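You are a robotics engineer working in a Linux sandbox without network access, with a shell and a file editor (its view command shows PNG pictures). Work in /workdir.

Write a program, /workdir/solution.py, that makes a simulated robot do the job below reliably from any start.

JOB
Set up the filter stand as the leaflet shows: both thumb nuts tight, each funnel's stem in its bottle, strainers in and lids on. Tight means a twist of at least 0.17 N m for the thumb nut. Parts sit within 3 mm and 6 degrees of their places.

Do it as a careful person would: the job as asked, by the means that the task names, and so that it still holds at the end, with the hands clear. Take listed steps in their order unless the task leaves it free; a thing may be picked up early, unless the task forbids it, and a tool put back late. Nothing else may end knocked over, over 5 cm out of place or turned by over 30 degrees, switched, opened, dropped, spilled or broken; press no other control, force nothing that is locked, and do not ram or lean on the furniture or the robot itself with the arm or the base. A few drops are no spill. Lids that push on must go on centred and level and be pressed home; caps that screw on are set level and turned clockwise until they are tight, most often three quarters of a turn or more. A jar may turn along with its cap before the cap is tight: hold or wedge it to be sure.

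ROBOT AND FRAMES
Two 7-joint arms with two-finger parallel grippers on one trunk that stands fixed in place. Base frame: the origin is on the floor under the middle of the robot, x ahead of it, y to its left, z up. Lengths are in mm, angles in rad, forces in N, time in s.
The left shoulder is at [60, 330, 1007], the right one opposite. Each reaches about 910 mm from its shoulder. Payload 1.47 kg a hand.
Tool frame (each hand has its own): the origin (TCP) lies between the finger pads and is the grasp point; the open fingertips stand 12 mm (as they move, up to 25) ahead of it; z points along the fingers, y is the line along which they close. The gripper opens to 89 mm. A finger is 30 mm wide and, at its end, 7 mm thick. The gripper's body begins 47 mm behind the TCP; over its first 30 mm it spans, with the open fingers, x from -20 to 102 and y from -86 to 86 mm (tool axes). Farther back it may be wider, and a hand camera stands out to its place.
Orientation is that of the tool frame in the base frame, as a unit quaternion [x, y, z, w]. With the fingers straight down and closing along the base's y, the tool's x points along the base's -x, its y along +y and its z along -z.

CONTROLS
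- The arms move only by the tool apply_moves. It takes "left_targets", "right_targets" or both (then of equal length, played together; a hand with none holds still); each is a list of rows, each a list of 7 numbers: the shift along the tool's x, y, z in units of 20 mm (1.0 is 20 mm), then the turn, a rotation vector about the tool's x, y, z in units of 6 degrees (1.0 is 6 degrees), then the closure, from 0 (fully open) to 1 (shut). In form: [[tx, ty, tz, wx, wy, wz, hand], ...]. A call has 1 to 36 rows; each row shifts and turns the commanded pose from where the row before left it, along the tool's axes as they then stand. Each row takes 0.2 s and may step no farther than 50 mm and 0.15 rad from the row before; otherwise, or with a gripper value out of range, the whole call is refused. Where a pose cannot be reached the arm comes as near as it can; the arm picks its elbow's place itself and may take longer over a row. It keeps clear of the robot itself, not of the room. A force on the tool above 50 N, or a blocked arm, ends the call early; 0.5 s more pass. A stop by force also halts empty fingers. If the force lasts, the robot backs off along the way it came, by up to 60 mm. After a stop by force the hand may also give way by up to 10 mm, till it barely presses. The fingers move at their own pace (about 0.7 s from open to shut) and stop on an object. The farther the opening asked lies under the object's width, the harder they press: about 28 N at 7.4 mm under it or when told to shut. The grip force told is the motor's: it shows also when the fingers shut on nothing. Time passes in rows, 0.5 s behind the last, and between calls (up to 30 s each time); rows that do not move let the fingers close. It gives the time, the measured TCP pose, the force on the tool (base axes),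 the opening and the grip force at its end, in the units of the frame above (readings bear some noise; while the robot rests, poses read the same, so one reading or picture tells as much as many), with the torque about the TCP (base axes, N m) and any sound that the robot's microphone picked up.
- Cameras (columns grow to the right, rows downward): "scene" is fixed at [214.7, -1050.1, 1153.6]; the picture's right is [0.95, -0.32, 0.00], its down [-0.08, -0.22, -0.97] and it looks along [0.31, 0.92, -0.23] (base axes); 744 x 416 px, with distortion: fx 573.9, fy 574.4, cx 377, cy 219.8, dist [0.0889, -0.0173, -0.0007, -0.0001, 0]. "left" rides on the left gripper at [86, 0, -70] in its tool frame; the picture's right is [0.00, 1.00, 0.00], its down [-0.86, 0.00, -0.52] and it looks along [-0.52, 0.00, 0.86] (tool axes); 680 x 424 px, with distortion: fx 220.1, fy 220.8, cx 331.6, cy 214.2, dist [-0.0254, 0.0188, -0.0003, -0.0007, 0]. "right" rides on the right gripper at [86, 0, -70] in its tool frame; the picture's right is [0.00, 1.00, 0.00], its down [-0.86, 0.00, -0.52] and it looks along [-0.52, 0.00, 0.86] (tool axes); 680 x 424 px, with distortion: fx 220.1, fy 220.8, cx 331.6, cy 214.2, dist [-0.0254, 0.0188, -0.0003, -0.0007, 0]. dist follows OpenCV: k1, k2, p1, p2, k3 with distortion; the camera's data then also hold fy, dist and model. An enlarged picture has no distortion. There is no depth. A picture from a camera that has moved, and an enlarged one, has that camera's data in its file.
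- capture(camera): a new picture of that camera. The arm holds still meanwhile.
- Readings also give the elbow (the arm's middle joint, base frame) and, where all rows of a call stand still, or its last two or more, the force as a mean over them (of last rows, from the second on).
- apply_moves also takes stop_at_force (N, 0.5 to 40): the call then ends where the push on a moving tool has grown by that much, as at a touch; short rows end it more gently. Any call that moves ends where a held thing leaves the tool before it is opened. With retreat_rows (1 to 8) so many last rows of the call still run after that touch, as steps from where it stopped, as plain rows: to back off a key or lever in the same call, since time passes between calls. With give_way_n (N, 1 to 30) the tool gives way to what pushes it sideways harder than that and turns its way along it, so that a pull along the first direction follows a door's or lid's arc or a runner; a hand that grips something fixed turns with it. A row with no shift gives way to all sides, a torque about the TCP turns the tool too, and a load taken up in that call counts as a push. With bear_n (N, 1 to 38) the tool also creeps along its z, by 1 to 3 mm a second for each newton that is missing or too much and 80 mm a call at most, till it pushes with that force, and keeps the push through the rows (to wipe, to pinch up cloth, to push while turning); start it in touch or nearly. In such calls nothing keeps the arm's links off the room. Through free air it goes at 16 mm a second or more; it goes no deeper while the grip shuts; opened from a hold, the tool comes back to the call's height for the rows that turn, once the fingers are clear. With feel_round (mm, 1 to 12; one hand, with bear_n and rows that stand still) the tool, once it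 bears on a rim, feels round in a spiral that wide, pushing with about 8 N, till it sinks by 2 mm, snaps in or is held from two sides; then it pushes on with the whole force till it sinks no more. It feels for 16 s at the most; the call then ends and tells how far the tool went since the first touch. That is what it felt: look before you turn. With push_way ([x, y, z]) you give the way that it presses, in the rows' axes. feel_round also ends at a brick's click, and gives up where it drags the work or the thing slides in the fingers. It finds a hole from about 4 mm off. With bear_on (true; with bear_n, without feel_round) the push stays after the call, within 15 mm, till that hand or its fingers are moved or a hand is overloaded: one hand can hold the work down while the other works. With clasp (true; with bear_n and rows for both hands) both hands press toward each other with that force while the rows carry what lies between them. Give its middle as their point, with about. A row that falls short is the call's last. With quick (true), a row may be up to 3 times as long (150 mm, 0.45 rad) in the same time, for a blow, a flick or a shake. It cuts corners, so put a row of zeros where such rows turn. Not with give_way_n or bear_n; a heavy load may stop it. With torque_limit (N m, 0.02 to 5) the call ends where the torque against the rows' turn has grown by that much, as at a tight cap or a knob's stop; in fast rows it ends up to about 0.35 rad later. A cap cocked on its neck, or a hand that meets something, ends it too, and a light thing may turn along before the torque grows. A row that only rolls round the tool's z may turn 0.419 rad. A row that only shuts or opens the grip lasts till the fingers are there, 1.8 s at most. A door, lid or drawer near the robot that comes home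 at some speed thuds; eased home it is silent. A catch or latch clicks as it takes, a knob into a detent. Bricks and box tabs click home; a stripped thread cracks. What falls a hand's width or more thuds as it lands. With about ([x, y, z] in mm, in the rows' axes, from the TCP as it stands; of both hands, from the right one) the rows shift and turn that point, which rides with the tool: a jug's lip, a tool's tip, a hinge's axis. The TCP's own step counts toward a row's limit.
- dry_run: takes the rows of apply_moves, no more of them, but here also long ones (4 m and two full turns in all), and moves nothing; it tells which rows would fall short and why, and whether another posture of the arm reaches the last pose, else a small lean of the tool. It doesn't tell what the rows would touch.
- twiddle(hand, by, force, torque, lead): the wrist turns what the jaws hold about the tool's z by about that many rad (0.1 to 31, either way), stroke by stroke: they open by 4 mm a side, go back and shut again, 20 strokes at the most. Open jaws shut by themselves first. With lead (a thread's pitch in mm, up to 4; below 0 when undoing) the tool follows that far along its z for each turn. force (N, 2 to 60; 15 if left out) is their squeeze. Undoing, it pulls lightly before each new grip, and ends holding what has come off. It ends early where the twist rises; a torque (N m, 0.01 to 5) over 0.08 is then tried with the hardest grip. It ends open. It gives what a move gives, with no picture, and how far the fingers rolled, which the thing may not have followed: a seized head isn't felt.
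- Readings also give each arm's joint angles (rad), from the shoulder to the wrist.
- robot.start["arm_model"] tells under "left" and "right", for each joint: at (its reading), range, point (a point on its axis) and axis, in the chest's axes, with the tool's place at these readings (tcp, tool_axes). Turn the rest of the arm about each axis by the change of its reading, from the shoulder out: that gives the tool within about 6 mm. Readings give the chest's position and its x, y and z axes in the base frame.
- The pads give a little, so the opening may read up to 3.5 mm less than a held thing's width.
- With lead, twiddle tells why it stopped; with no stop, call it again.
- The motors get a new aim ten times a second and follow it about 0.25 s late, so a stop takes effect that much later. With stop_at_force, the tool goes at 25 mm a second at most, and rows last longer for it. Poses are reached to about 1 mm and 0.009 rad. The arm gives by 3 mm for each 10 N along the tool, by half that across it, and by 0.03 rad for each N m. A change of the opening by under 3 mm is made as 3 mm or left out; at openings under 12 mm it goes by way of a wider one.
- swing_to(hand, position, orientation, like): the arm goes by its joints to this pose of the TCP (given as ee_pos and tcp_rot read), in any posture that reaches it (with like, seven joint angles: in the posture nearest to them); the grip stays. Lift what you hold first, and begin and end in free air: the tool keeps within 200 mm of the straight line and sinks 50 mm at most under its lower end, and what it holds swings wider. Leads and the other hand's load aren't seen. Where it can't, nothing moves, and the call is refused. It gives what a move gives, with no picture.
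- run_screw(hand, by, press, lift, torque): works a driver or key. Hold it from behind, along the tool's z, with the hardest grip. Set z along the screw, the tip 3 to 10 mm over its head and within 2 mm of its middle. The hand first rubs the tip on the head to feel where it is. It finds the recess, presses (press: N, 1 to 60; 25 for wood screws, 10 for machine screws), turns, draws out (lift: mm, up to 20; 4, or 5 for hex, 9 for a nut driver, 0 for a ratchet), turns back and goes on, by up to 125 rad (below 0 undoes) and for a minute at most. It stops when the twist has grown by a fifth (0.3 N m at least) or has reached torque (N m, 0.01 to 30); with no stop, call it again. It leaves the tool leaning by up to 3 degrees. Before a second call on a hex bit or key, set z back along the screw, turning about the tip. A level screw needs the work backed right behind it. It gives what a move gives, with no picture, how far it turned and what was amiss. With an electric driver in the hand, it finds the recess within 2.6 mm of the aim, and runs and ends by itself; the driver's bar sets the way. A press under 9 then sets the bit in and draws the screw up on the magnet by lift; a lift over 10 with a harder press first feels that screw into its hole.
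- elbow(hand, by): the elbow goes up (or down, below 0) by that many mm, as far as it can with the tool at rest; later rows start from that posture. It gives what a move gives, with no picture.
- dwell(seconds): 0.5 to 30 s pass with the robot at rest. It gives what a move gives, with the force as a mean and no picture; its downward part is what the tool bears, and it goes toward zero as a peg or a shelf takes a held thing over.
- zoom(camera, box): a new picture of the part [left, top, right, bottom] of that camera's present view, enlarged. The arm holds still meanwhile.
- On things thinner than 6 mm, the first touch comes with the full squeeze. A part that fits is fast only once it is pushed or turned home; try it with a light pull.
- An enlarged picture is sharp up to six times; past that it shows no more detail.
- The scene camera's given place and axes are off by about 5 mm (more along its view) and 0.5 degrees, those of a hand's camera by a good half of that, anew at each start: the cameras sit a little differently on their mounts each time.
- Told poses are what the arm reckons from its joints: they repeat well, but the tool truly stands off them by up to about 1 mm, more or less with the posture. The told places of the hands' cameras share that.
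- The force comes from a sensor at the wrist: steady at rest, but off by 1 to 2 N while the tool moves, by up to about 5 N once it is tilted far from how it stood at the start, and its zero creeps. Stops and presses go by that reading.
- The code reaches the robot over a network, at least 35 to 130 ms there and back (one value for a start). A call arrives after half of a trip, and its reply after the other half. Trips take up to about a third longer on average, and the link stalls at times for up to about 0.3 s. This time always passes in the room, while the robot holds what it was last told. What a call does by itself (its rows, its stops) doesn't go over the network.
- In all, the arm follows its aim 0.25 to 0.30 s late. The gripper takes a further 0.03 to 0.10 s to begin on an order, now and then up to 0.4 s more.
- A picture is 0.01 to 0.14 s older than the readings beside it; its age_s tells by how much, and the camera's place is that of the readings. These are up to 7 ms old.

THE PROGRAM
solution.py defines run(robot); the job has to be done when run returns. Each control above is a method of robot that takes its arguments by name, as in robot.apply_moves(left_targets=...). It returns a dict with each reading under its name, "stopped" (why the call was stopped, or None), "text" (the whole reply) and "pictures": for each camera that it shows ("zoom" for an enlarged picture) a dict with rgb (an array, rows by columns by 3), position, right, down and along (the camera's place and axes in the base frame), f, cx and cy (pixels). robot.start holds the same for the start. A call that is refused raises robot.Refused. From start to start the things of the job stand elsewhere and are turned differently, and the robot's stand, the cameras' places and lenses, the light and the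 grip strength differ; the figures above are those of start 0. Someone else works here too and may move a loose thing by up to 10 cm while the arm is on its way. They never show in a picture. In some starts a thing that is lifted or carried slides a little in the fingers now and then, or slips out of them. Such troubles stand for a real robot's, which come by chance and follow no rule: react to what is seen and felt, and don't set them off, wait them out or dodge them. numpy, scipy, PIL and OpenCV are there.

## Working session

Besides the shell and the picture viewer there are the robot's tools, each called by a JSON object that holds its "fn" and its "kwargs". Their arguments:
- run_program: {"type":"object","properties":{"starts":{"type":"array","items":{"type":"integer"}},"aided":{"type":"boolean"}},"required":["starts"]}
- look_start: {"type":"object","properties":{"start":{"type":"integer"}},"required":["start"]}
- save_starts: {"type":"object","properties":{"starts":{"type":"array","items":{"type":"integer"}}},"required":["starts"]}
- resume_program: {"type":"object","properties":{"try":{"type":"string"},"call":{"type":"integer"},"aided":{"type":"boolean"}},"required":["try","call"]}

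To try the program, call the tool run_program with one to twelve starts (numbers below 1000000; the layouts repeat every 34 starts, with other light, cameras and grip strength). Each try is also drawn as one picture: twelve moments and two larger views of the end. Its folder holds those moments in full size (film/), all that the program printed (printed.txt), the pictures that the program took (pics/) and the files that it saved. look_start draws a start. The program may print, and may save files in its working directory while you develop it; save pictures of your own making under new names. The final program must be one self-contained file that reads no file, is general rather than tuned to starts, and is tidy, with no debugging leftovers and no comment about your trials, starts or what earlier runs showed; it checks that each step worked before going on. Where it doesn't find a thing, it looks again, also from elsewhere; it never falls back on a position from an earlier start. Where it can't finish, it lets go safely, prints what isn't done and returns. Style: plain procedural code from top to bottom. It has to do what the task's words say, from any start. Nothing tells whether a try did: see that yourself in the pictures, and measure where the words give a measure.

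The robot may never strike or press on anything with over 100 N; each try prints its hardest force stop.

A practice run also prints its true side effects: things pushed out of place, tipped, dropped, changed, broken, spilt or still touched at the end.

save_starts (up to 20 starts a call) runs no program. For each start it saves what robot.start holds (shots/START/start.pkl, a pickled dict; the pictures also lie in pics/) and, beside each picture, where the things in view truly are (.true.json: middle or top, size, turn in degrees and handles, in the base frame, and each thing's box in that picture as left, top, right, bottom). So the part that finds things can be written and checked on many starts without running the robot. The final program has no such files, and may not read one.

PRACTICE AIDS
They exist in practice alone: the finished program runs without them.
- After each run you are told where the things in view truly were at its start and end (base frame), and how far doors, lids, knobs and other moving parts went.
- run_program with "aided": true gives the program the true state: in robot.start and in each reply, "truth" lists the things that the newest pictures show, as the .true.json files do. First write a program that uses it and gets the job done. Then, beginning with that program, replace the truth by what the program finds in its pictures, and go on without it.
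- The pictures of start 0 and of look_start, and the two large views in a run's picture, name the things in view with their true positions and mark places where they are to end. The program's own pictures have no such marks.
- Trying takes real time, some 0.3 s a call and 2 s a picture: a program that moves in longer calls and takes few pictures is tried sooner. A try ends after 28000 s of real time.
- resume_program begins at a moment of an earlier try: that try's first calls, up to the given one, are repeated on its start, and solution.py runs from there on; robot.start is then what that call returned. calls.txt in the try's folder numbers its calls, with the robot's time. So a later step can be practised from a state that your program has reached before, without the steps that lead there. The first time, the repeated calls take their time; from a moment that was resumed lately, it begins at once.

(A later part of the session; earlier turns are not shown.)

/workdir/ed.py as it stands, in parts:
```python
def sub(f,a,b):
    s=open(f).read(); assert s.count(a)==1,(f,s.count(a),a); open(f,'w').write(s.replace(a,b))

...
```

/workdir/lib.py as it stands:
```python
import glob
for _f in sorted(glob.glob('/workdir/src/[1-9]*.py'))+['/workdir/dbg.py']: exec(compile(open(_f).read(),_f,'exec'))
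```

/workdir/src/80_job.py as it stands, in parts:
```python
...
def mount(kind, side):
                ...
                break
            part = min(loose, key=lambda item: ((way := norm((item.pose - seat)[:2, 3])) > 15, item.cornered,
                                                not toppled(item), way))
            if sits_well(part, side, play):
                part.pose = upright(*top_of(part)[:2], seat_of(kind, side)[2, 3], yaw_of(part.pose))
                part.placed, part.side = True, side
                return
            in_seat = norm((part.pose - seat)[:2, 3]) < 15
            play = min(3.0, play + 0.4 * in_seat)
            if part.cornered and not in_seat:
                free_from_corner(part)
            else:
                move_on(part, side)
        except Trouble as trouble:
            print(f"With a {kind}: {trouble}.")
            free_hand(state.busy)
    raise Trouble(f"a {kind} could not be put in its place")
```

```bash
cd /workdir && python3 - <<'E'
from ed import sub
sub('src/80_job.py','play = min(3.0, play + 0.4 * in_seat)','play = min(3.0, play + 0.25 * in_seat)')
E
cat src/20_shapes.py src/30_fit.py; ./build.sh dev xq.py
```

```text
# ---------------------------------------------------------------- poses

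def frame(position=(0, 0, 0), turn=(0, 0, 0)):
    pose = np.eye(4)
    pose[:3, :3] = Rotation.from_rotvec(np.array(turn, float)).as_matrix()
    pose[:3, 3] = position
    return pose


def upright(x, y, z, yaw=0.0):
    return frame((x, y, z), (0, 0, yaw))


def inverse(pose):
    return np.linalg.inv(pose)


def carry(pose, points):
    return np.asarray(points, float) @ pose[:3, :3].T + pose[:3, 3]


def shifted(pose, shift):
    return frame(shift) @ pose


def turned(pose, turn, point):
    return frame(point, turn) @ frame(-np.asarray(point, float)) @ pose


def turn_of(pose):
    return Rotation.from_matrix(pose[:3, :3]).as_rotvec()


def yaw_of(pose):
    return np.arctan2(pose[1, 0], pose[0, 0])


def lean_of(pose):
    return np.arccos(np.clip(pose[2, 2], -1, 1))


def wrap(angle, period=2 * np.pi):
    return (angle + period / 2) % period - period / 2


def norm(vectors):
    return np.linalg.norm(vectors, axis=-1)


# ---------------------------------------------------------------- shapes of the parts

def lathe(levels, x=0.0, y=0.0, solid=True):
    """A round body or hole; levels are (z, radius)."""
    z, radius = np.array(levels, float).T
    return SimpleNamespace(round=True, z=z, a=radius, b=radius, at=np.array([x, y, 0.0]), solid=solid)


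def prism(levels, x=0.0, y=0.0, solid=True):
    """A four-sided body or hole; levels are (z, half length, half width)."""
    z, a, b = np.array(levels, float).T
    return SimpleNamespace(round=False, z=z, a=a, b=b, at=np.array([x, y, 0.0]), solid=solid)


POST_X, BOTTLE_X, BRIDGE_TOP = 88.0, 36.0, 164.5
SHAPES = {
    "base": [prism([(0, 108, 48), (24, 108, 48)])]
    + [lathe([(18, 24.6), (23, 24.6), (24, 25.6)], s * BOTTLE_X, solid=False) for s in (-1, 1)]
    + [prism([(6, 7.2, 7.2), (23, 7.2, 7.2), (24, 8.2, 8.2)], s * POST_X, solid=False) for s in (-1, 1)],
    "bridge": [prism([(0, 106, 29), (12, 106, 29)])]
    + [lathe([(0, 23.2), (11, 23.2), (12, 24.2)], s * BOTTLE_X, solid=False) for s in (-1, 1)]
    + [lathe([(0, 4.7), (11, 4.7), (12, 5.7)], s * POST_X, solid=False) for s in (-1, 1)],
    "bottle": [lathe([(0, 24), (64, 24), (78, 11.3), (92, 11.3)]), lathe([(78, 9.3), (92, 9.3)], solid=False)],
    "post": [prism([(0, 6.95, 6.95), (146.5, 6.95, 6.95)]), lathe([(146.5, 3.85), (169, 3.85), (170, 2.9)])],
    "nut": [lathe([(0, 12.2), (13, 12.2)]), lathe([(0, 4.2), (13, 4.2)], solid=False)],
    "funnel": [lathe([(0, 3.5), (34, 3.7), (64, 22.7), (68.3, 22.7)]), lathe([(68.3, 27), (82, 27)]),
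               lathe([(34, 2.6), (69.5, 21.3), (69.6, 24.4), (81, 24.4), (82, 25.3)], solid=False)],
    "strainer": [lathe([(0, 2), (32, 20.5)]), lathe([(32, 24), (40.3, 24)]), lathe([(40.3, 27), (51, 27)]),
                 lathe([(1, 1.6), (33.2, 19.4), (33.4, 22), (51, 23.3)], solid=False)],
    "lid": [lathe([(0, 22), (6, 22)]), lathe([(6, 27), (9.5, 27), (12, 7), (26.6, 7)])],
    "room under the bridge": [prism([(-152, 106, 29), (0, 106, 29)])],
    "leaflet": [prism([(-30, 140, 215), (0, 140, 215), (270, 0, 215)])],
    "block": [prism([(0, 55, 45), (26, 55, 45)])],
    "rack": [prism([(0, 78, 78), (78, 78, 78)])]
    + [lathe([(72, 23.5), (78, 23.5)], 40 * s, 40 * t, solid=False) for s in (-1, 1) for t in (-1, 1)],
}

# The edges of one fully open finger that stand out against the table, in the tool frame.
FINGER_EDGES = np.array([[(-10, 44.4, 10.15), (10, 44.4, 10.15)], [(-14.5, 44.4, -8), (-14.5, 44.4, 7)],
                         [(14.1, 47.4, 11.13), (14.1, 50.4, 11.13)], [(16, 51.3, 0), (16, 51.3, 9)]])


def height_of(kind):
    return max(body.z[-1] for body in SHAPES[kind])


def middle_of(kind, pose):
    return carry(pose, (0, 0, height_of(kind) / 2))


def depth_in(body, points):
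    """About how deep the points lie in a body; below zero outside of it."""
    x, y, z = np.moveaxis(points - body.at, -1, 0)
    a, b = np.interp(z, body.z, body.a), np.interp(z, body.z, body.b)
    side = a - np.hypot(x, y) if body.round else np.minimum(a - abs(x), b - abs(y))
    beyond = 0 if body.solid else 1.0
    return np.minimum(side, np.minimum(z - body.z[0], body.z[-1] - z) + beyond)


def hidden(kind, points, eye):
    """Which points (in a part's frame) that part hides from the eye."""
    way = eye - points
    way /= norm(way)[:, None]
    samples = points[:, None] + way[:, None] * (0.6 * 1.13 ** np.arange(48))[:, None]
    inside = np.zeros(samples.shape[:2], bool)
    for body in SHAPES[kind]:
        if body.solid:
            inside |= depth_in(body, samples) > 0.12
        else:
            inside &= depth_in(body, samples) < -0.12
    return inside.any(axis=1)


def outline(kind, eye, spacing):
    """Points and directions of the edges that a part shows to an eye given in its frame."""
    points, ways = [], []

    def line(p, q):
        count = max(1, int(norm(q - p) / spacing))
        if norm(q - p) > 2:
            points.append(p + np.outer((np.arange(count) + 0.5) / count, q - p))
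            ways.append(np.tile((q - p) / norm(q - p), (count, 1)))

    if kind == "fingers":
        for ends in np.vstack([FINGER_EDGES, FINGER_EDGES * (1, -1, 1)]):
            line(*ends)
        return np.vstack(points), np.vstack(ways)
    for body in SHAPES[kind]:
        if body.round:
            offset = eye - body.at
            for z, radius in zip(body.z, body.a):
                angle = np.linspace(0, 2 * np.pi, max(10, int(2 * np.pi * radius / spacing)), endpoint=False)
                points.append(body.at + np.c_[radius * np.cos(angle), radius * np.sin(angle), z + 0 * angle])
                ways.append(np.c_[-np.sin(angle), np.cos(angle), 0 * angle])
            for i in range(len(body.z) - 1 if body.solid else 0):
                slope = (body.a[i + 1] - body.a[i]) / (body.z[i + 1] - body.z[i])
                cosine = (body.a[i] + slope * (offset[2] - body.z[i])) / (norm(offset[:2]) + 1e-6)
                for sign in (-1, 1) if abs(cosine) < 1 else ():
                    angle = np.arctan2(offset[1], offset[0]) + sign * np.arccos(cosine)
                    line(*[body.at + (body.a[j] * np.cos(angle), body.a[j] * np.sin(angle), body.z[j])
                           for j in (i, i + 1)])
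        else:
            corners = [[body.at + (s * a, t * b, z) for s, t in ((1, 1), (-1, 1), (-1, -1), (1, -1))]
                       for z, a, b in zip(body.z, body.a, body.b)]
            for i, k in itertools.product(range(len(corners)), range(4)):
                line(corners[i][k - 1], corners[i][k])
                if i:
                    line(corners[i - 1][k], corners[i][k])
    points, ways = np.vstack(points), np.vstack(ways)
    seen = ~hidden(kind, points, eye)
    return points[seen], ways[seen]


def tip_reach(width):
    """How far the fingertips stand ahead of the TCP at this opening."""
    return np.sqrt(55.0 ** 2 - (width / 2 - 9.0) ** 2) - 30.0


def hand_boxes(width):
    """The camera and the gripper as boxes (low corner, high corner) in the tool frame."""
    tip, half = tip_reach(width), width / 2
    boxes = [((60, -24, -105), (104, 24, -55)), ((-38, -62, -200), (38, 62, -62)), ((-20, -45, -62), (20, 45, -47)),
             ((-56, -22, -132), (-38, 22, -77))]
    for sign in (-1, 1):
        for x, inner, outer, back, front in ((15, 0, 8, 22, 0), (15, 0, 13, 42, 22), (14, 2, 28, 62, 40),
                                             (16, -half + 10, 40, 95, 58)):
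            y = sorted((sign * (half + inner), sign * (half + outer)))
            boxes.append(((-x, y[0], tip - back), (x, y[1], tip - front)))
    return np.array(boxes, float)


def behind_boxes(boxes, points, eye):
    way = (points - eye)[:, None]
    way = np.where(abs(way) < 1e-9, 1e-9, way)
    low, high = (boxes[:, 0] - eye) / way, (boxes[:, 1] - eye) / way
    enter, leave = np.minimum(low, high).max(axis=2), np.maximum(low, high).min(axis=2)
    return ((enter < leave) & (enter < 1) & (leave > 0)).any(axis=1)


# ---------------------------------------------------------------- fitting shapes to pictures

def project(view, points):
    """Pixels and depths of points of the room."""
    local = carry(inverse(view.pose), points)
    depth = local[..., 2]
    x, y = np.moveaxis(local[..., :2] / np.maximum(depth, 1.0)[..., None], -1, 0)
    k1, k2, p1, p2, k3 = view.dist
    r2 = np.minimum(x * x + y * y, 4.0)
    gain = 1 + r2 * (k1 + r2 * (k2 + r2 * k3))
    u = x * gain + 2 * p1 * x * y + p2 * (r2 + 2 * x * x)
    v = y * gain + p1 * (r2 + 2 * y * y) + 2 * p2 * x * y
    pixels = np.stack([view.fx * u + view.cx, view.fy * v + view.cy], axis=-1)
    return np.where(depth[..., None] > 10, pixels, -1e4), depth


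def pinhole(view):
    """The matrix that takes points of the room to an enlarged picture's pixels, times their depths."""
    return np.array([[view.fx, 0, view.cx], [0, view.fy, view.cy], [0, 0, 1]]) @ inverse(view.pose)[:3]


def sample(image, pixels):
    return cv2.remap(image, pixels.astype(np.float32), None, cv2.INTER_LINEAR)


def make_view(picture, correction, tool=None, width=0.0):
    told = np.eye(4)
    told[:3] = np.c_[picture["right"], picture["down"], picture["along"], picture["position"]]
    told[:3, :3] = Rotation.from_matrix(told[:3, :3]).as_matrix()
    return SimpleNamespace(told=told, pose=told @ correction, tool=tool, width=width, rgb=picture["rgb"],
                           fx=picture["f"], fy=picture.get("fy", picture["f"]), cx=picture["cx"], cy=picture["cy"],
                           dist=picture.get("dist", (0, 0, 0, 0, 0)), tint=None, mask=None)


def slopes_of(view):
    """The picture's colour slopes along its columns and rows, and the slope that mere grain gives."""
    smooth = cv2.GaussianBlur(view.rgb.astype(np.float32), (0, 0), 1.0)
    light = cv2.blur(smooth.mean(axis=2), (31, 31))[..., None] + 40
    du, dv = (cv2.Scharr(smooth, cv2.CV_32F, i, 1 - i) / (32 * light) for i in (1, 0))
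    return du, dv, max(0.004, 3 * np.percentile(norm(du[::3, ::3]), 40))


def in_sight(view, points, others=()):
    """Which points the picture shows, neither behind the gripper nor behind one of the other parts."""
    pixels, _ = project(view, points)
    size = np.array(view.rgb.shape[1::-1])
    seen = ((pixels > 3) & (pixels < size - 4)).all(axis=1)
    eye = view.pose[:3, 3]
    if view.tool is not None:
        local = inverse(view.tool)
        seen &= ~behind_boxes(hand_boxes(view.width)[1:], carry(local, points), carry(local, eye))
    for other in others:
        local = inverse(other.pose)
        if seen.any():
            seen[seen] = ~hidden(other.kind, carry(local, points[seen]), carry(local, eye))
    return seen


def find_edges(view, slopes, kind, pose, reach, others, spacing):
    """For each visible point of a part's outline: the picture's edges within reach across it.

    Gives the points, the direction in the room in which each is measured, the edges' offsets (mm), their weights,
    the size of a pixel there and how many points crowd there; None if the part is out of sight.
    """
    points, ways = outline(kind, carry(inverse(pose), view.pose[:3, 3]), spacing)
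    points, ways = carry(pose, points), ways @ pose[:3, :3].T
    across = np.cross(ways, points - view.pose[:3, 3])
    seen = in_sight(view, points, others) & (norm(across) > 0.15 * norm(points - view.pose[:3, 3]))
    if seen.sum() < 8:
        return None
    points, ways, across = points[seen], ways[seen], across[seen] / norm(across[seen])[:, None]
    pixels, _ = project(view, points)
    along = project(view, points + 0.1 * ways)[0] - pixels
    along /= norm(along)[:, None]
    normal = along[:, ::-1] * (1, -1)
    scale = ((project(view, points + 0.1 * across)[0] - pixels) * normal).sum(axis=1) * 10
    normal, scale = normal * np.sign(scale)[:, None], abs(scale)
    count = int(min(120, reach * np.median(scale))) + 4
    steps = np.arange(-count, count + 1)
    du, dv, grain = slopes
    line = pixels[:, None] + steps[:, None] * normal[:, None]
    gu, gv = [sum(sample(d, line + t * along[:, None]) for t in (-1.5, 0, 1.5)) / 3 for d in (du, dv)]
    strength = norm(gu * normal[:, None, :1] + gv * normal[:, None, 1:])
    askew = norm(gu * along[:, None, :1] + gv * along[:, None, 1:])
    before, here, after = strength[:, :-2], strength[:, 1:-1], strength[:, 2:]
    weight = here ** 2 / (here ** 2 + grain ** 2 + 6 * askew[:, 1:-1] ** 2) * (0.6 + 0.4 * here / (here + 6 * grain))
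    weight *= (here > before) & (here >= after)
    weight *= 1 if view.mask is None else sample(view.mask, line[:, 1:-1])
    offset = steps[1:-1] + 0.5 * (before - after) / np.minimum(before - 2 * here + after, -1e-9)
    best = np.argsort(-weight, axis=1)[:, :int(5 + reach)]
    weight, offset = np.take_along_axis(weight, best, 1), np.take_along_axis(offset, best, 1)
    crowd = np.exp(-0.5 * (distance.cdist(pixels, pixels) / (2.5 * scale)) ** 2).sum(axis=0)
    return points, across, np.where(weight > 0, offset, 0) / scale[:, None], weight, 1 / scale, crowd


def agreement(moves, offset, weight, width):
    """How well each outline point, moved across by so much, lies on an edge of the picture."""
    return weight * np.exp(-0.5 * ((offset - moves[..., None]) / width[:, None]) ** 2)


def fit(kind, pose, views, freedom, others=(), pivot=None, spacing=2.0):
    """The pose near the given one at which a part's outline lies best on the pictures' edges.

    freedom has a row (shift, turn) for each way in which the part may be off, as long as it may be off.
    Gives the pose, the share of the visible outline that lies on edges, and a warier share,
    in which lines that crowd count once and a short outline counts for little.
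    """
    freedom = np.array(freedom, float)
    pivot = carry(pose, (0, 0, height_of(kind))) if pivot is None else pivot
    random, pictures = np.random.default_rng(0), [(view, slopes_of(view)) for view in views]
    start, total, score, wary = pose, np.zeros(len(freedom)), 0.0, 0.0
    size = np.mean(norm(carry(pose, outline(kind, np.array([90.0, 0, 400]), 6)[0]) - pivot))
    reach = (norm(freedom[:, :3]) + 1.3 * size * norm(freedom[:, 3:])).max() * 1.3
    for stage, widths in enumerate(((1.0, 0.7), (0.6, 0.4), (0.3, 0.25, 0.2))):
        found = [find_edges(*picture, kind, pose, (reach, 3.0, 1.5)[stage], others, spacing * (1.5, 1, 1)[stage])
                 for picture in pictures]
        found = [edges for edges in found if edges is not None]
        if not found:
            return start, 0.0, 0.0
        columns = min(edges[2].shape[1] for edges in found)
        points, across, pixel, crowd = (np.concatenate([edges[i] for edges in found]) for i in (0, 1, 4, 5))
        offset, weight = (np.vstack([edges[i][:, :columns] for edges in found]) for i in (2, 3))
        centre = pivot + total @ freedom[:, :3]
        effect = np.c_[across, np.cross(points - centre, across)] @ freedom.T
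        trials = np.zeros((1, len(freedom)))
        if stage == 0:
            trials = np.vstack([trials, random.uniform(-1, 1, (400 * len(freedom), len(freedom)))])
            trials[1::2] *= 0.5
            blur = np.hypot(max(0.8, reach / 10), 0.6 * pixel)
            grid = np.linspace(-reach * 1.5, reach * 1.5, 121)
            table = agreement(np.tile(grid[:, None], (1, len(points))), offset, weight, blur).max(axis=2)
            index = np.clip(np.rint((trials @ effect.T - grid[0]) / (grid[1] - grid[0])), 0, 120).astype(int)
            trials = trials[np.argsort(-table[index, np.arange(len(points))].sum(axis=1))[:10]]
        elif stage == 1:
            nudge = 1.0 / np.maximum(abs(effect).mean(axis=0) * 1.5, 1.0)
            trials = np.vstack([trials, np.diag(nudge), -np.diag(nudge)])
        for width in np.repeat(widths, 3):
            blur = np.hypot(width, 0.5 * pixel)
            match = agreement(trials @ effect.T, offset, weight, blur)
            pull = match / (match.sum(axis=2, keepdims=True) + 0.1) * weight / blur[:, None] ** 2
            stiffness = np.einsum("ni,tn,nj->tij", effect, pull.sum(axis=2), effect, optimize=True)
            force = (pull * offset).sum(axis=2) @ effect - 4 * total
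            trials = np.linalg.solve(stiffness + 4 * np.eye(len(freedom)), force[..., None])[..., 0]
        matches = agreement(trials @ effect.T, offset, weight, blur).max(axis=2)
        scores = matches.mean(axis=1)
        step = trials[scores.argmax()] @ freedom
        total = total + trials[scores.argmax()]
        pose = shifted(turned(pose, step[3:], centre), step[:3])
        score, wary = scores.max(), (matches[scores.argmax()] / crowd).sum() / ((1 / crowd).sum() + 12)
    return pose, score, wary


def free(x=0.0, y=0.0, z=0.0, roll=0.0, pitch=0.0, yaw=0.0, axes=np.eye(4)):
    """Rows of freedom for fit: shifts (mm) along and turns (degrees) about the axes of a pose."""
    rows = np.diag([x, y, z, roll * DEG, pitch * DEG, yaw * DEG])
    rows = rows[rows.any(axis=1)]
    return np.c_[rows[:, :3] @ axes[:3, :3].T, rows[:, 3:] @ axes[:3, :3].T]

2042 solution.py
```

{"fn": "run_program", "kwargs": {"starts": [189,190,191,192,193,194]}}

```text
start 189: the program ran to its end; ended at 585 s after 403 calls; force stops 0; side effects: none; picture: runs/059_start189/film.png
truly, at the start (base frame, mm): filter stand base middle [618.0, -95.0, 752.0], turned 161.0 degrees; funnel bridge middle [421.0, -52.0, 756.0], turned -101.0 degrees; square post middle [688.0, -229.0, 831.0], turned -56.0 degrees; catch bottle middle [403.0, -232.0, 786.0], turned 134.0 degrees; plastic funnel middle [510.0, 382.0, 781.0], turned 17.0 degrees; cone strainer middle [428.0, 114.0, 765.0], turned -111.0 degrees; strainer lid middle [465.0, 241.0, 754.0], turned -83.0 degrees; square post middle [721.0, -279.0, 831.0], turned -56.0 degrees; catch bottle middle [525.0, -329.0, 786.0], turned -36.0 degrees; plastic funnel middle [802.0, 292.0, 781.0], turned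 -71.0 degrees; cone strainer middle [539.0, 44.0, 765.0], turned 5.0 degrees; strainer lid middle [729.0, 63.0, 754.0], turned -108.0 degrees; thumb nut middle [649.0, -256.0, 772.0], turned -56.0 degrees; thumb nut middle [682.0, -306.0, 772.0], turned -56.0 degrees; funnel rack middle [610.0, 200.0, 779.0], turned -90.0 degrees; bridge rest middle [421.0, -52.0, 745.0], turned -101.0 degrees
truly, at the end (base frame, mm): filter stand base middle [618.0, -95.0, 752.0], turned 161.0 degrees; funnel bridge middle [619.0, -95.0, 899.0], turned 161.0 degrees; square post middle [702.0, -123.0, 831.0], turned 161.0 degrees; catch bottle middle [585.0, -83.0, 804.0], turned -165.0 degrees; plastic funnel middle [585.0, -82.0, 878.0], turned -23.0 degrees; cone strainer middle [585.0, -82.0, 904.0], turned -137.0 degrees; strainer lid middle [585.0, -82.0, 938.0], turned -116.0 degrees; square post middle [535.0, -66.0, 831.0], turned -109.0 degrees; catch bottle middle [653.0, -106.0, 804.0], turned -5.0 degrees; plastic funnel middle [653.0, -107.0, 878.0], turned 85.0 degrees; cone strainer middle [653.0, -106.0, 904.0], turned -33.0 degrees; strainer lid middle [653.0, -106.0, 938.0], turned -177.0 degrees; thumb nut middle [702.0, -123.0, 919.0], turned 3.0 degrees; thumb nut middle [535.0, -66.0, 919.0], turned 14.0 degrees; tube connector middle [457.0, -491.0, 746.0], turned 180.0 degrees; tube connector middle [420.0, -513.0, 746.0], turned 180.0 degrees
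@211 With a funnel: the funnel is not where it was seen.
@219 found funnel [842. 352. 781.] lean 180
@241 found funnel [655. 407. 757.] lean 72
@398 The filter stand is set up.

start 190: the program ran to its end; ended at 970 s after 673 calls; force stops 0; side effects: none; picture: runs/059_start190/film.png
truly, at the start (base frame, mm): filter stand base middle [608.0, 107.0, 752.0], turned -93.0 degrees; funnel bridge middle [428.0, 98.0, 756.0], turned 87.0 degrees; square post middle [718.0, -102.0, 831.0], turned -111.0 degrees; catch bottle middle [519.0, -151.0, 786.0], turned 166.0 degrees; plastic funnel middle [757.0, 426.0, 781.0], turned -118.0 degrees; cone strainer middle [414.0, 462.0, 765.0], turned -101.0 degrees; strainer lid middle [471.0, 378.0, 754.0], turned -120.0 degrees; square post middle [696.0, -159.0, 831.0], turned -111.0 degrees; catch bottle middle [648.0, -277.0, 786.0], turned 12.0 degrees; plastic funnel middle [721.0, 146.0, 781.0], turned -41.0 degrees; cone strainer middle [577.0, 325.0, 803.0], turned -86.0 degrees; strainer lid middle [479.0, 267.0, 754.0], turned -9.0 degrees; thumb nut middle [674.0, -86.0, 772.0], turned -111.0 degrees; thumb nut middle [652.0, -142.0, 772.0], turned -111.0 degrees; bridge rest middle [446.0, 92.0, 745.0], turned -90.0 degrees; post block middle [686.0, -123.0, 756.0], turned -111.0 degrees
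truly, at the end (base frame, mm): filter stand base middle [608.0, 107.0, 752.0], turned -93.0 degrees; funnel bridge middle [609.0, 107.0, 899.0], turned 87.0 degrees; square post middle [613.0, 195.0, 831.0], turned 177.0 degrees; catch bottle middle [611.0, 143.0, 804.0], turned -161.0 degrees; plastic funnel middle [606.0, 71.0, 878.0], turned -140.0 degrees; cone strainer middle [607.0, 71.0, 904.0], turned 177.0 degrees; strainer lid middle [607.0, 70.0, 938.0], turned -180.0 degrees; square post middle [604.0, 20.0, 831.0], turned -3.0 degrees; catch bottle middle [607.0, 72.0, 804.0], turned 63.0 degrees; plastic funnel middle [610.0, 143.0, 878.0], turned -105.0 degrees; cone strainer middle [611.0, 144.0, 904.0], turned -133.0 degrees; strainer lid middle [610.0, 144.0, 938.0], turned -6.0 degrees; thumb nut middle [613.0, 195.0, 919.0], turned -59.0 degrees; thumb nut middle [604.0, 20.0, 919.0], turned -42.0 degrees; tube connector middle [420.0, -363.0, 746.0], turned 180.0 degrees; amber feed bottle middle [625.0, -435.0, 795.0], turned -90.0 degrees
@306 With a funnel: the funnel is not where it was seen.
@328 found funnel [655. 328. 780.] lean 2
@328 With a funnel: no grip reaches the funnel and its place.
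@332 found funnel [654. 322. 778.] lean 9
@360 found funnel [734. 312. 758.] lean 70
@360 With a funnel: no grip reaches the funnel and its place.
@364 found funnel [734. 312. 758.] lean 70
@378 found funnel [729. 340. 757.] lean 72
@402 found funnel [518. 520. 755.] lean 71
@669 The filter stand is set up.

start 191: the program ran to its end; ended at 492 s after 363 calls; force stops 0; side effects: none; picture: runs/059_start191/film.png
truly, at the start (base frame, mm): filter stand base middle [666.0, -60.0, 752.0], turned -38.0 degrees; funnel bridge middle [494.0, -5.0, 756.0], turned -84.0 degrees; square post middle [714.0, -251.0, 831.0], turned -103.0 degrees; catch bottle middle [514.0, -250.0, 786.0], turned -88.0 degrees; plastic funnel middle [730.0, 317.0, 791.0], turned -80.0 degrees; cone strainer middle [637.0, 427.0, 765.0], turned -74.0 degrees; strainer lid middle [496.0, 250.0, 754.0], turned 101.0 degrees; square post middle [700.0, -309.0, 831.0], turned -103.0 degrees; catch bottle middle [498.0, -169.0, 786.0], turned -104.0 degrees; plastic funnel middle [473.0, 406.0, 781.0], turned -163.0 degrees; cone strainer middle [607.0, 94.0, 765.0], turned -98.0 degrees; strainer lid middle [707.0, 100.0, 754.0], turned 147.0 degrees; thumb nut middle [668.0, -240.0, 772.0], turned -103.0 degrees; thumb nut middle [654.0, -299.0, 772.0], turned -103.0 degrees; bridge rest middle [494.0, -5.0, 745.0], turned -84.0 degrees; funnel rack middle [697.0, 271.0, 779.0], turned -80.0 degrees
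truly, at the end (base frame, mm): filter stand base middle [666.0, -60.0, 752.0], turned -38.0 degrees; funnel bridge middle [667.0, -59.0, 899.0], turned 142.0 degrees; square post middle [735.0, -115.0, 831.0], turned -128.0 degrees; catch bottle middle [639.0, -38.0, 804.0], turned -116.0 degrees; plastic funnel middle [694.0, -82.0, 878.0], turned -113.0 degrees; cone strainer middle [639.0, -37.0, 904.0], turned -31.0 degrees; strainer lid middle [639.0, -37.0, 938.0], turned 101.0 degrees; square post middle [597.0, -5.0, 831.0], turned -128.0 degrees; catch bottle middle [695.0, -82.0, 804.0], turned -176.0 degrees; plastic funnel middle [639.0, -37.0, 878.0], turned 149.0 degrees; cone strainer middle [694.0, -81.0, 904.0], turned -41.0 degrees; strainer lid middle [695.0, -82.0, 938.0], turned 104.0 degrees; thumb nut middle [735.0, -115.0, 919.0], turned -56.0 degrees; thumb nut middle [597.0, -5.0, 919.0], turned -43.0 degrees; tube connector middle [470.0, -463.0, 746.0], turned 180.0 degrees; tube connector middle [507.0, -441.0, 746.0], turned 180.0 degrees
@310 With a lid: the lid is not where it was seen.
@333 found lid [437. 316. 753.] lean 1
@359 The filter stand is set up.

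start 192: the program ran to its end; ended at 656 s after 440 calls; force stops 0; side effects: none; picture: runs/059_start192/film.png
truly, at the start (base frame, mm): filter stand base middle [648.0, -103.0, 752.0], turned 0.0 degrees; funnel bridge middle [425.0, -6.0, 756.0], turned -95.0 degrees; square post middle [644.0, -239.0, 831.0], turned -118.0 degrees; catch bottle middle [585.0, 83.0, 786.0], turned 164.0 degrees; plastic funnel middle [425.0, 269.0, 781.0], turned 98.0 degrees; cone strainer middle [822.0, 293.0, 765.0], turned -80.0 degrees; strainer lid middle [494.0, 450.0, 754.0], turned 126.0 degrees; square post middle [616.0, -292.0, 831.0], turned -118.0 degrees; catch bottle middle [442.0, -182.0, 786.0], turned -21.0 degrees; plastic funnel middle [718.0, 37.0, 781.0], turned 74.0 degrees; cone strainer middle [542.0, 192.0, 803.0], turned -91.0 degrees; strainer lid middle [407.0, 148.0, 754.0], turned -174.0 degrees; thumb nut middle [603.0, -217.0, 772.0], turned -118.0 degrees; thumb nut middle [575.0, -270.0, 772.0], turned -118.0 degrees; funnel rack middle [583.0, 232.0, 779.0], turned -91.0 degrees; bridge rest middle [425.0, -6.0, 745.0], turned -95.0 degrees
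truly, at the end (base frame, mm): filter stand base middle [648.0, -103.0, 752.0], turned 0.0 degrees; funnel bridge middle [648.0, -103.0, 899.0], turned -180.0 degrees; square post middle [736.0, -103.0, 831.0], turned 0.0 degrees; catch bottle middle [685.0, -102.0, 804.0], turned 109.0 degrees; plastic funnel middle [613.0, -102.0, 878.0], turned 63.0 degrees; cone strainer middle [613.0, -103.0, 904.0], turned -111.0 degrees; strainer lid middle [613.0, -103.0, 938.0], turned 82.0 degrees; square post middle [560.0, -104.0, 831.0], turned -90.0 degrees; catch bottle middle [613.0, -103.0, 804.0], turned -116.0 degrees; plastic funnel middle [684.0, -103.0, 878.0], turned 15.0 degrees; cone strainer middle [684.0, -102.0, 904.0], turned -120.0 degrees; strainer lid middle [685.0, -102.0, 938.0], turned 142.0 degrees; thumb nut middle [736.0, -103.0, 919.0], turned -86.0 degrees; thumb nut middle [560.0, -104.0, 919.0], turned -50.0 degrees; tube connector middle [420.0, -463.0, 746.0], turned 180.0 degrees; tube connector middle [457.0, -441.0, 746.0], turned 180.0 degrees
@186 With a funnel: the funnel is out of the fingers.
@199 found funnel [725.  36. 757.] lean 70
@222 found funnel [522.  42. 757.] lean 71
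@254 found funnel [519.  43. 757.] lean 70
@435 The filter stand is set up.

start 193: the program ran to its end; ended at 507 s after 361 calls; force stops 0; side effects: none; picture: runs/059_start193/film.png
truly, at the start (base frame, mm): filter stand base middle [552.0, -13.0, 752.0], turned -89.0 degrees; funnel bridge middle [403.0, -43.0, 755.0], turned -100.0 degrees; square post middle [629.0, -211.0, 831.0], turned -62.0 degrees; catch bottle middle [415.0, -240.0, 786.0], turned 20.0 degrees; plastic funnel middle [604.0, 279.0, 791.0], turned -90.0 degrees; cone strainer middle [480.0, 410.0, 765.0], turned 40.0 degrees; strainer lid middle [396.0, 364.0, 754.0], turned -94.0 degrees; square post middle [657.0, -264.0, 831.0], turned -62.0 degrees; catch bottle middle [503.0, -175.0, 786.0], turned -93.0 degrees; plastic funnel middle [687.0, 125.0, 781.0], turned 3.0 degrees; cone strainer middle [672.0, 43.0, 765.0], turned 57.0 degrees; strainer lid middle [386.0, 175.0, 754.0], turned -174.0 degrees; thumb nut middle [588.0, -232.0, 772.0], turned -62.0 degrees; thumb nut middle [615.0, -286.0, 772.0], turned -62.0 degrees; funnel rack middle [564.0, 238.0, 779.0], turned -90.0 degrees; bridge rest middle [400.0, 0.0, 745.0], turned -90.0 degrees
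truly, at the end (base frame, mm): filter stand base middle [552.0, -13.0, 752.0], turned -89.0 degrees; funnel bridge middle [552.0, -12.0, 899.0], turned -90.0 degrees; square post middle [553.0, -101.0, 831.0], turned -89.0 degrees; catch bottle middle [552.0, 24.0, 804.0], turned 50.0 degrees; plastic funnel middle [552.0, 24.0, 878.0], turned -173.0 degrees; cone strainer middle [552.0, 23.0, 904.0], turned -56.0 degrees; strainer lid middle [553.0, 24.0, 938.0], turned -137.0 degrees; square post middle [551.0, 75.0, 831.0], turned 0.0 degrees; catch bottle middle [553.0, -49.0, 804.0], turned -52.0 degrees; plastic funnel middle [553.0, -49.0, 878.0], turned -32.0 degrees; cone strainer middle [552.0, -48.0, 904.0], turned 73.0 degrees; strainer lid middle [553.0, -48.0, 938.0], turned 128.0 degrees; thumb nut middle [553.0, -101.0, 919.0], turned 9.0 degrees; thumb nut middle [551.0, 75.0, 919.0], turned 24.0 degrees; citrus feed bottle middle [575.0, -455.0, 795.0], turned -90.0 degrees; tube connector middle [444.0, -459.0, 746.0], turned 180.0 degrees
@357 The filter stand is set up.

start 194: the program ran to its end; ended at 690 s after 497 calls; force stops 0; side effects: none; picture: runs/059_start194/film.png
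truly, at the start (base frame, mm): filter stand base middle [665.0, 46.0, 752.0], turned 6.0 degrees; funnel bridge middle [475.0, 123.0, 755.0], turned -73.0 degrees; square post middle [775.0, -138.0, 831.0], turned -100.0 degrees; catch bottle middle [524.0, -105.0, 786.0], turned -92.0 degrees; plastic funnel middle [547.0, 538.0, 781.0], turned 159.0 degrees; cone strainer middle [809.0, 380.0, 765.0], turned 74.0 degrees; strainer lid middle [465.0, 313.0, 754.0], turned 121.0 degrees; square post middle [765.0, -197.0, 831.0], turned -100.0 degrees; catch bottle middle [554.0, -237.0, 786.0], turned -38.0 degrees; plastic funnel middle [709.0, 501.0, 781.0], turned -125.0 degrees; cone strainer middle [623.0, 188.0, 765.0], turned -175.0 degrees; strainer lid middle [744.0, 222.0, 754.0], turned -167.0 degrees; thumb nut middle [729.0, -130.0, 772.0], turned -100.0 degrees; thumb nut middle [719.0, -189.0, 772.0], turned -100.0 degrees; tube connector middle [507.0, -341.0, 746.0], turned 180.0 degrees; bridge rest middle [500.0, 100.0, 745.0], turned -90.0 degrees
truly, at the end (base frame, mm): filter stand base middle [665.0, 46.0, 752.0], turned 6.0 degrees; funnel bridge middle [665.0, 45.0, 899.0], turned 7.0 degrees; square post middle [753.0, 56.0, 831.0], turned -83.0 degrees; catch bottle middle [701.0, 50.0, 804.0], turned -37.0 degrees; plastic funnel middle [675.0, 117.0, 768.0], turned -145.0 degrees; cone strainer middle [809.0, 380.0, 765.0], turned 74.0 degrees; strainer lid middle [465.0, 313.0, 754.0], turned 121.0 degrees; square post middle [578.0, 36.0, 831.0], turned -83.0 degrees; catch bottle middle [630.0, 42.0, 804.0], turned -41.0 degrees; plastic funnel middle [701.0, 49.0, 878.0], turned 136.0 degrees; cone strainer middle [623.0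, 188.0, 765.0], turned -175.0 degrees; strainer lid middle [744.0, 222.0, 754.0], turned -167.0 degrees; thumb nut middle [753.0, 56.0, 919.0], turned -67.0 degrees; thumb nut middle [578.0, 36.0, 919.0], turned -40.0 degrees; tube connector middle [470.0, -363.0, 746.0], turned 180.0 degrees; tube connector middle [507.0, -341.0, 746.0], turned 180.0 degrees
@48 With a bottle: the bottle is not where it was seen.
@71 found bottle [ 591. -163.  786.] lean 0
@272 With a funnel: the funnel is out of the fingers.
@295 found funnel [613. 310. 777.] lean 8
@295 With a funnel: no grip reaches the funnel and its place.
@493 A funnel is not found.
@493 Stopped: a funnel could not be put in its place. Not done: funnel, strainer, strainer, lid, lid.
```

```bash
cd /workdir && grep -n "=====\|!!\|match\|== search\| grip" runs/059_start194/trace.txt | sed -n '/funnel/,$p' | cut -c1-200 | head -120
```

```text
327:===== funnel 1 @237 real 328 cpu 33 rss 311
328: grip left w 54 tilt 16 along 0 head 90 -8 from [706.78 498.9  740.  ] r[0. 0. 0.] rest None 1.7s
365:===== funnel -1 @262 real 361 cpu 36 rss 311
366: grip left w 54 tilt 0 along 0 head -65 7 from [544.4  536.39 740.  ] r[0. 0. 0.] rest None 1.4s
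379:!! With a funnel: the funnel is out of the fingers.
382:== search @274 funnel [651.18 120.79 923.38] r[-0.47  1.09 62.89]
390:  match139 @283 funnel [652. 121.] s 0.11 (array([673., 117., 757.]), 70) 2s
391:  match140 @283 funnel [673. 117.] s 0.12 (array([674., 117., 756.]), 70) 2s
403:  match146 @295 funnel [612. 300.] s 0.22 (array([613., 310., 777.]), 8) 2s
404:  match147 @295 funnel [613. 310.] s 0.16 (array([613., 310., 777.]), 8) 2s
405:!! found funnel [613. 310. 777.] lean 8
406:!! With a funnel: no grip reaches the funnel and its place.
407:== search @295 funnel [607.17 311.67 739.99] r[ 2.88  7.65 -0.24]
410:  match148 @299 funnel [613. 310.] s 0.15 (array([617., 306., 781.]), 0) 3s
411:  match149 @299 funnel [617. 306.] s 0.15 (array([617., 306., 781.]), 0) 2s
426:  match155 @314 funnel [492.  42.] s 0.13 (array([504.,  29., 757.]), 71) 1s
427:  match156 @314 funnel [504.  29.] s 0.13 (array([508.,  29., 751.]), 77) 2s
430:  match157 @318 funnel [478. 172.] s 0.09 (array([491., 128., 757.]), 70) 1s
435:  match158 @324 funnel [669. 125.] s 0.12 (array([673., 117., 757.]), 70) 1s
436:  match159 @324 funnel [673. 117.] s 0.15 (array([675., 112., 759.]), 61) 1s
460:  match165 @356 funnel [728. 526.] s 0.06 (array([769., 571., 757.]), 70) 1s
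465:  match166 @362 funnel [543. 569.] s 0.06 (array([574., 571., 757.]), 70) 2s
469:  match167 @367 funnel [ 544. -362.] s 0.10 (array([ 585., -365.,  757.]), 70) 1s
470:  match168 @367 funnel [ 585. -365.] s 0.16 (array([ 595., -354.,  757.]), 71) 2s
473:  match169 @371 funnel [ 616. -520.] s 0.08 (array([ 601., -467.,  781.]), 180) 2s
476:  match170 @375 funnel [ 508. -350.] s 0.08 (array([ 468., -357.,  757.]), 70) 2s
481:  match171 @381 funnel [402. -60.] s 0.10 (array([438., -56., 757.]), 70) 1s
484:  match172 @385 funnel [ 400. -193.] s 0.08 (array([ 415., -191.,  757.]), 70) 2s
518:  match178 @431 funnel [ 708. -520.] s 0.00 False 1s
525:  match179 @439 funnel [598. 206.] s 0.11 (array([614., 190., 781.]), 180) 1s
526:  match180 @439 funnel [614. 190.] s 0.11 (array([614., 189., 781.]), 180) 1s
533:  match181 @447 funnel [ 668. -308.] s 0.10 (array([ 635., -310.,  757.]), 70) 1s
534:  match182 @447 funnel [ 635. -310.] s 0.10 (array([ 635., -310.,  757.]), 71) 2s
543:  match183 @457 funnel [522.  38.] s 0.11 (array([537.,  63., 757.]), 70) 2s
544:  match184 @457 funnel [537.  63.] s 0.14 (array([504.,  29., 757.]), 71) 2s
551:  match185 @465 funnel [ 526. -505.] s 0.00 False 1s
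557:  match186 @472 funnel [270. 444.] s 0.00 False 1s
563:  match187 @479 funnel [ 630. -356.] s 0.09 (array([ 598., -366.,  757.]), 70) 1s
570:  match188 @487 funnel [504. 170.] s 0.09 (array([457., 134., 757.]), 70) 1s
575:  match189 @493 funnel [790. 406.] s 0.12 (array([807., 381., 781.]), 180) 1s
576:  match190 @493 funnel [807. 381.] s 0.14 (array([809., 384., 781.]), 180) 1s
577:!! A funnel is not found.
578:!! Stopped: a funnel could not be put in its place. Not done: funnel, strainer, strainer, lid, lid.
```

View /workdir/runs/059_start194/film.png

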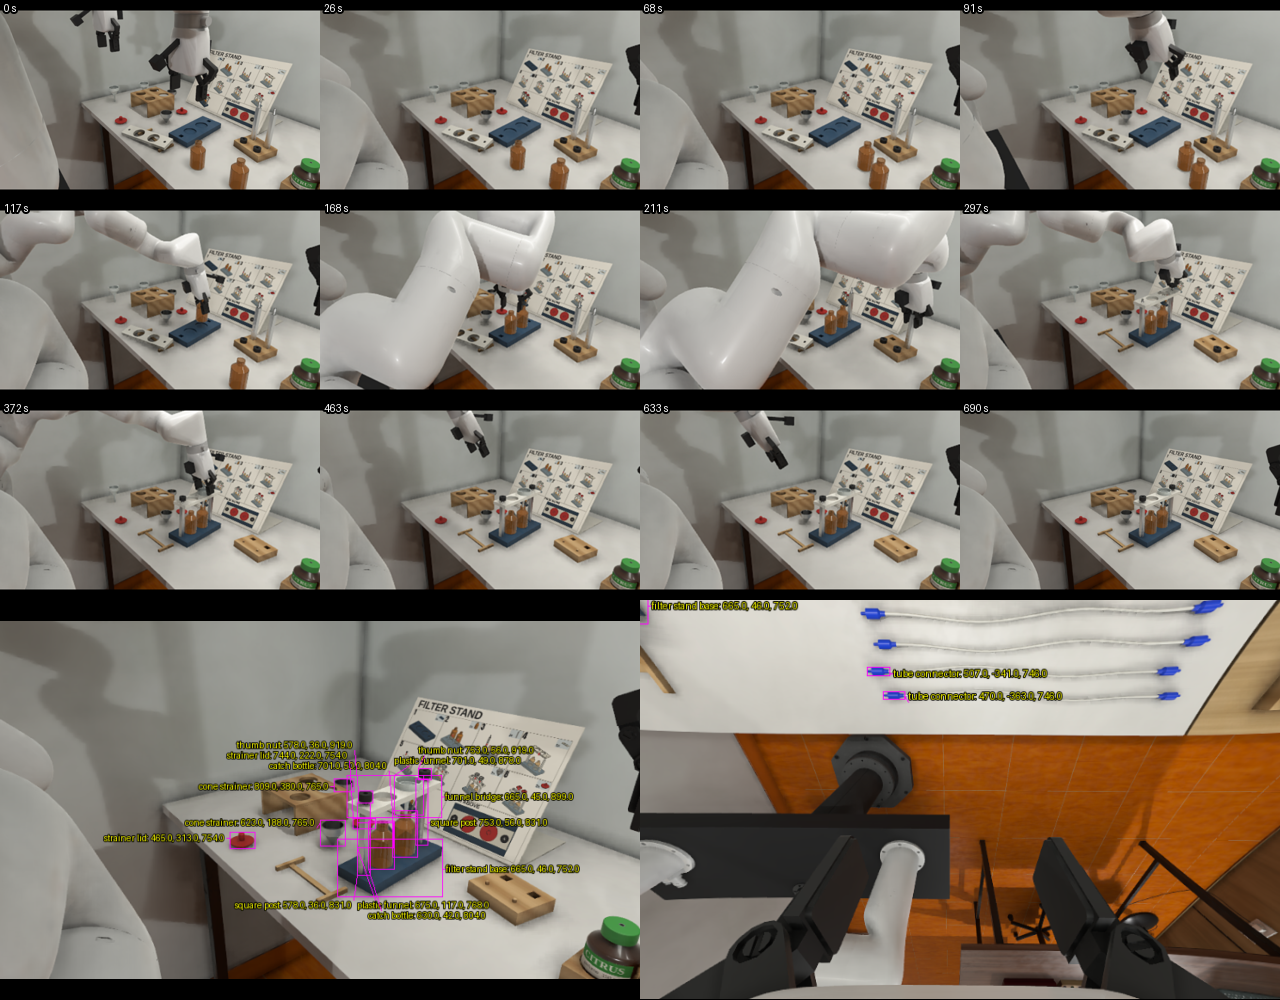

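```bash
cd /workdir && cat sf.py; cat t62.py; python3 sf.py 059_start194 2 1 139 158 146
```

```text
# sf.py run cols scale idx...  (idx 'r12' = raw)
from lib import *
import sys
LOG,_=load(sys.argv[1]); ims=[]
for a in sys.argv[4:]:
    e=LOG[int(a.lstrip('r'))]
    ims.append(draw(e['views'][-1],[] if a[0]=='r' else [(e['kind'],e['result'][0],e['others'])],float(sys.argv[3]),'%s %s %.2f'%(a,e['kind'],e['result'][1])))
sheet(ims,int(sys.argv[2]))
# replay logged matches: t62.py run:idx ...
exec(open('t30.py').read().split("if __name__")[0])
ims=[]
for a in sys.argv[1:]:
    run,ii=a.split(':'); LOG,_=load(run); s=int(run.split('start')[1]); setup(s%34)
    ck=pickle.load(open(glob.glob('runs/%s*/ck.pkl'%run)[0],'rb')); state.front,state.wall,state.leaflet=find_borders(ck['maps'][1])
    for i in map(int,ii.split(',')):
        e=LOG[i]; known=[thing(o.kind,o.pose) for o in e['others']]; t=time.time(); k=e['kind']
        s,p=best_match(k,e['spot'],e['guesses'],e['views'],known); s1=s
        if s>0.1: s,p=max((s,p),best_match(k,middle_of(k,p)[:2],[p],e['views'],known),key=first)
        print(run,i,k,'%.2f %.2f'%(s1,s),p is not None and (middle_of(k,p).round(),round(lean_of(p)/DEG)),'%.0fs'%(time.time()-t),flush=True)
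        ims+=[draw(v,[(k,p,known)] if p is not None else [],0.6,'%s %d %.2f'%(run,i,s)) for v in e['views']]
sheet(ims,4 if len(ims)>6 else 2)
```

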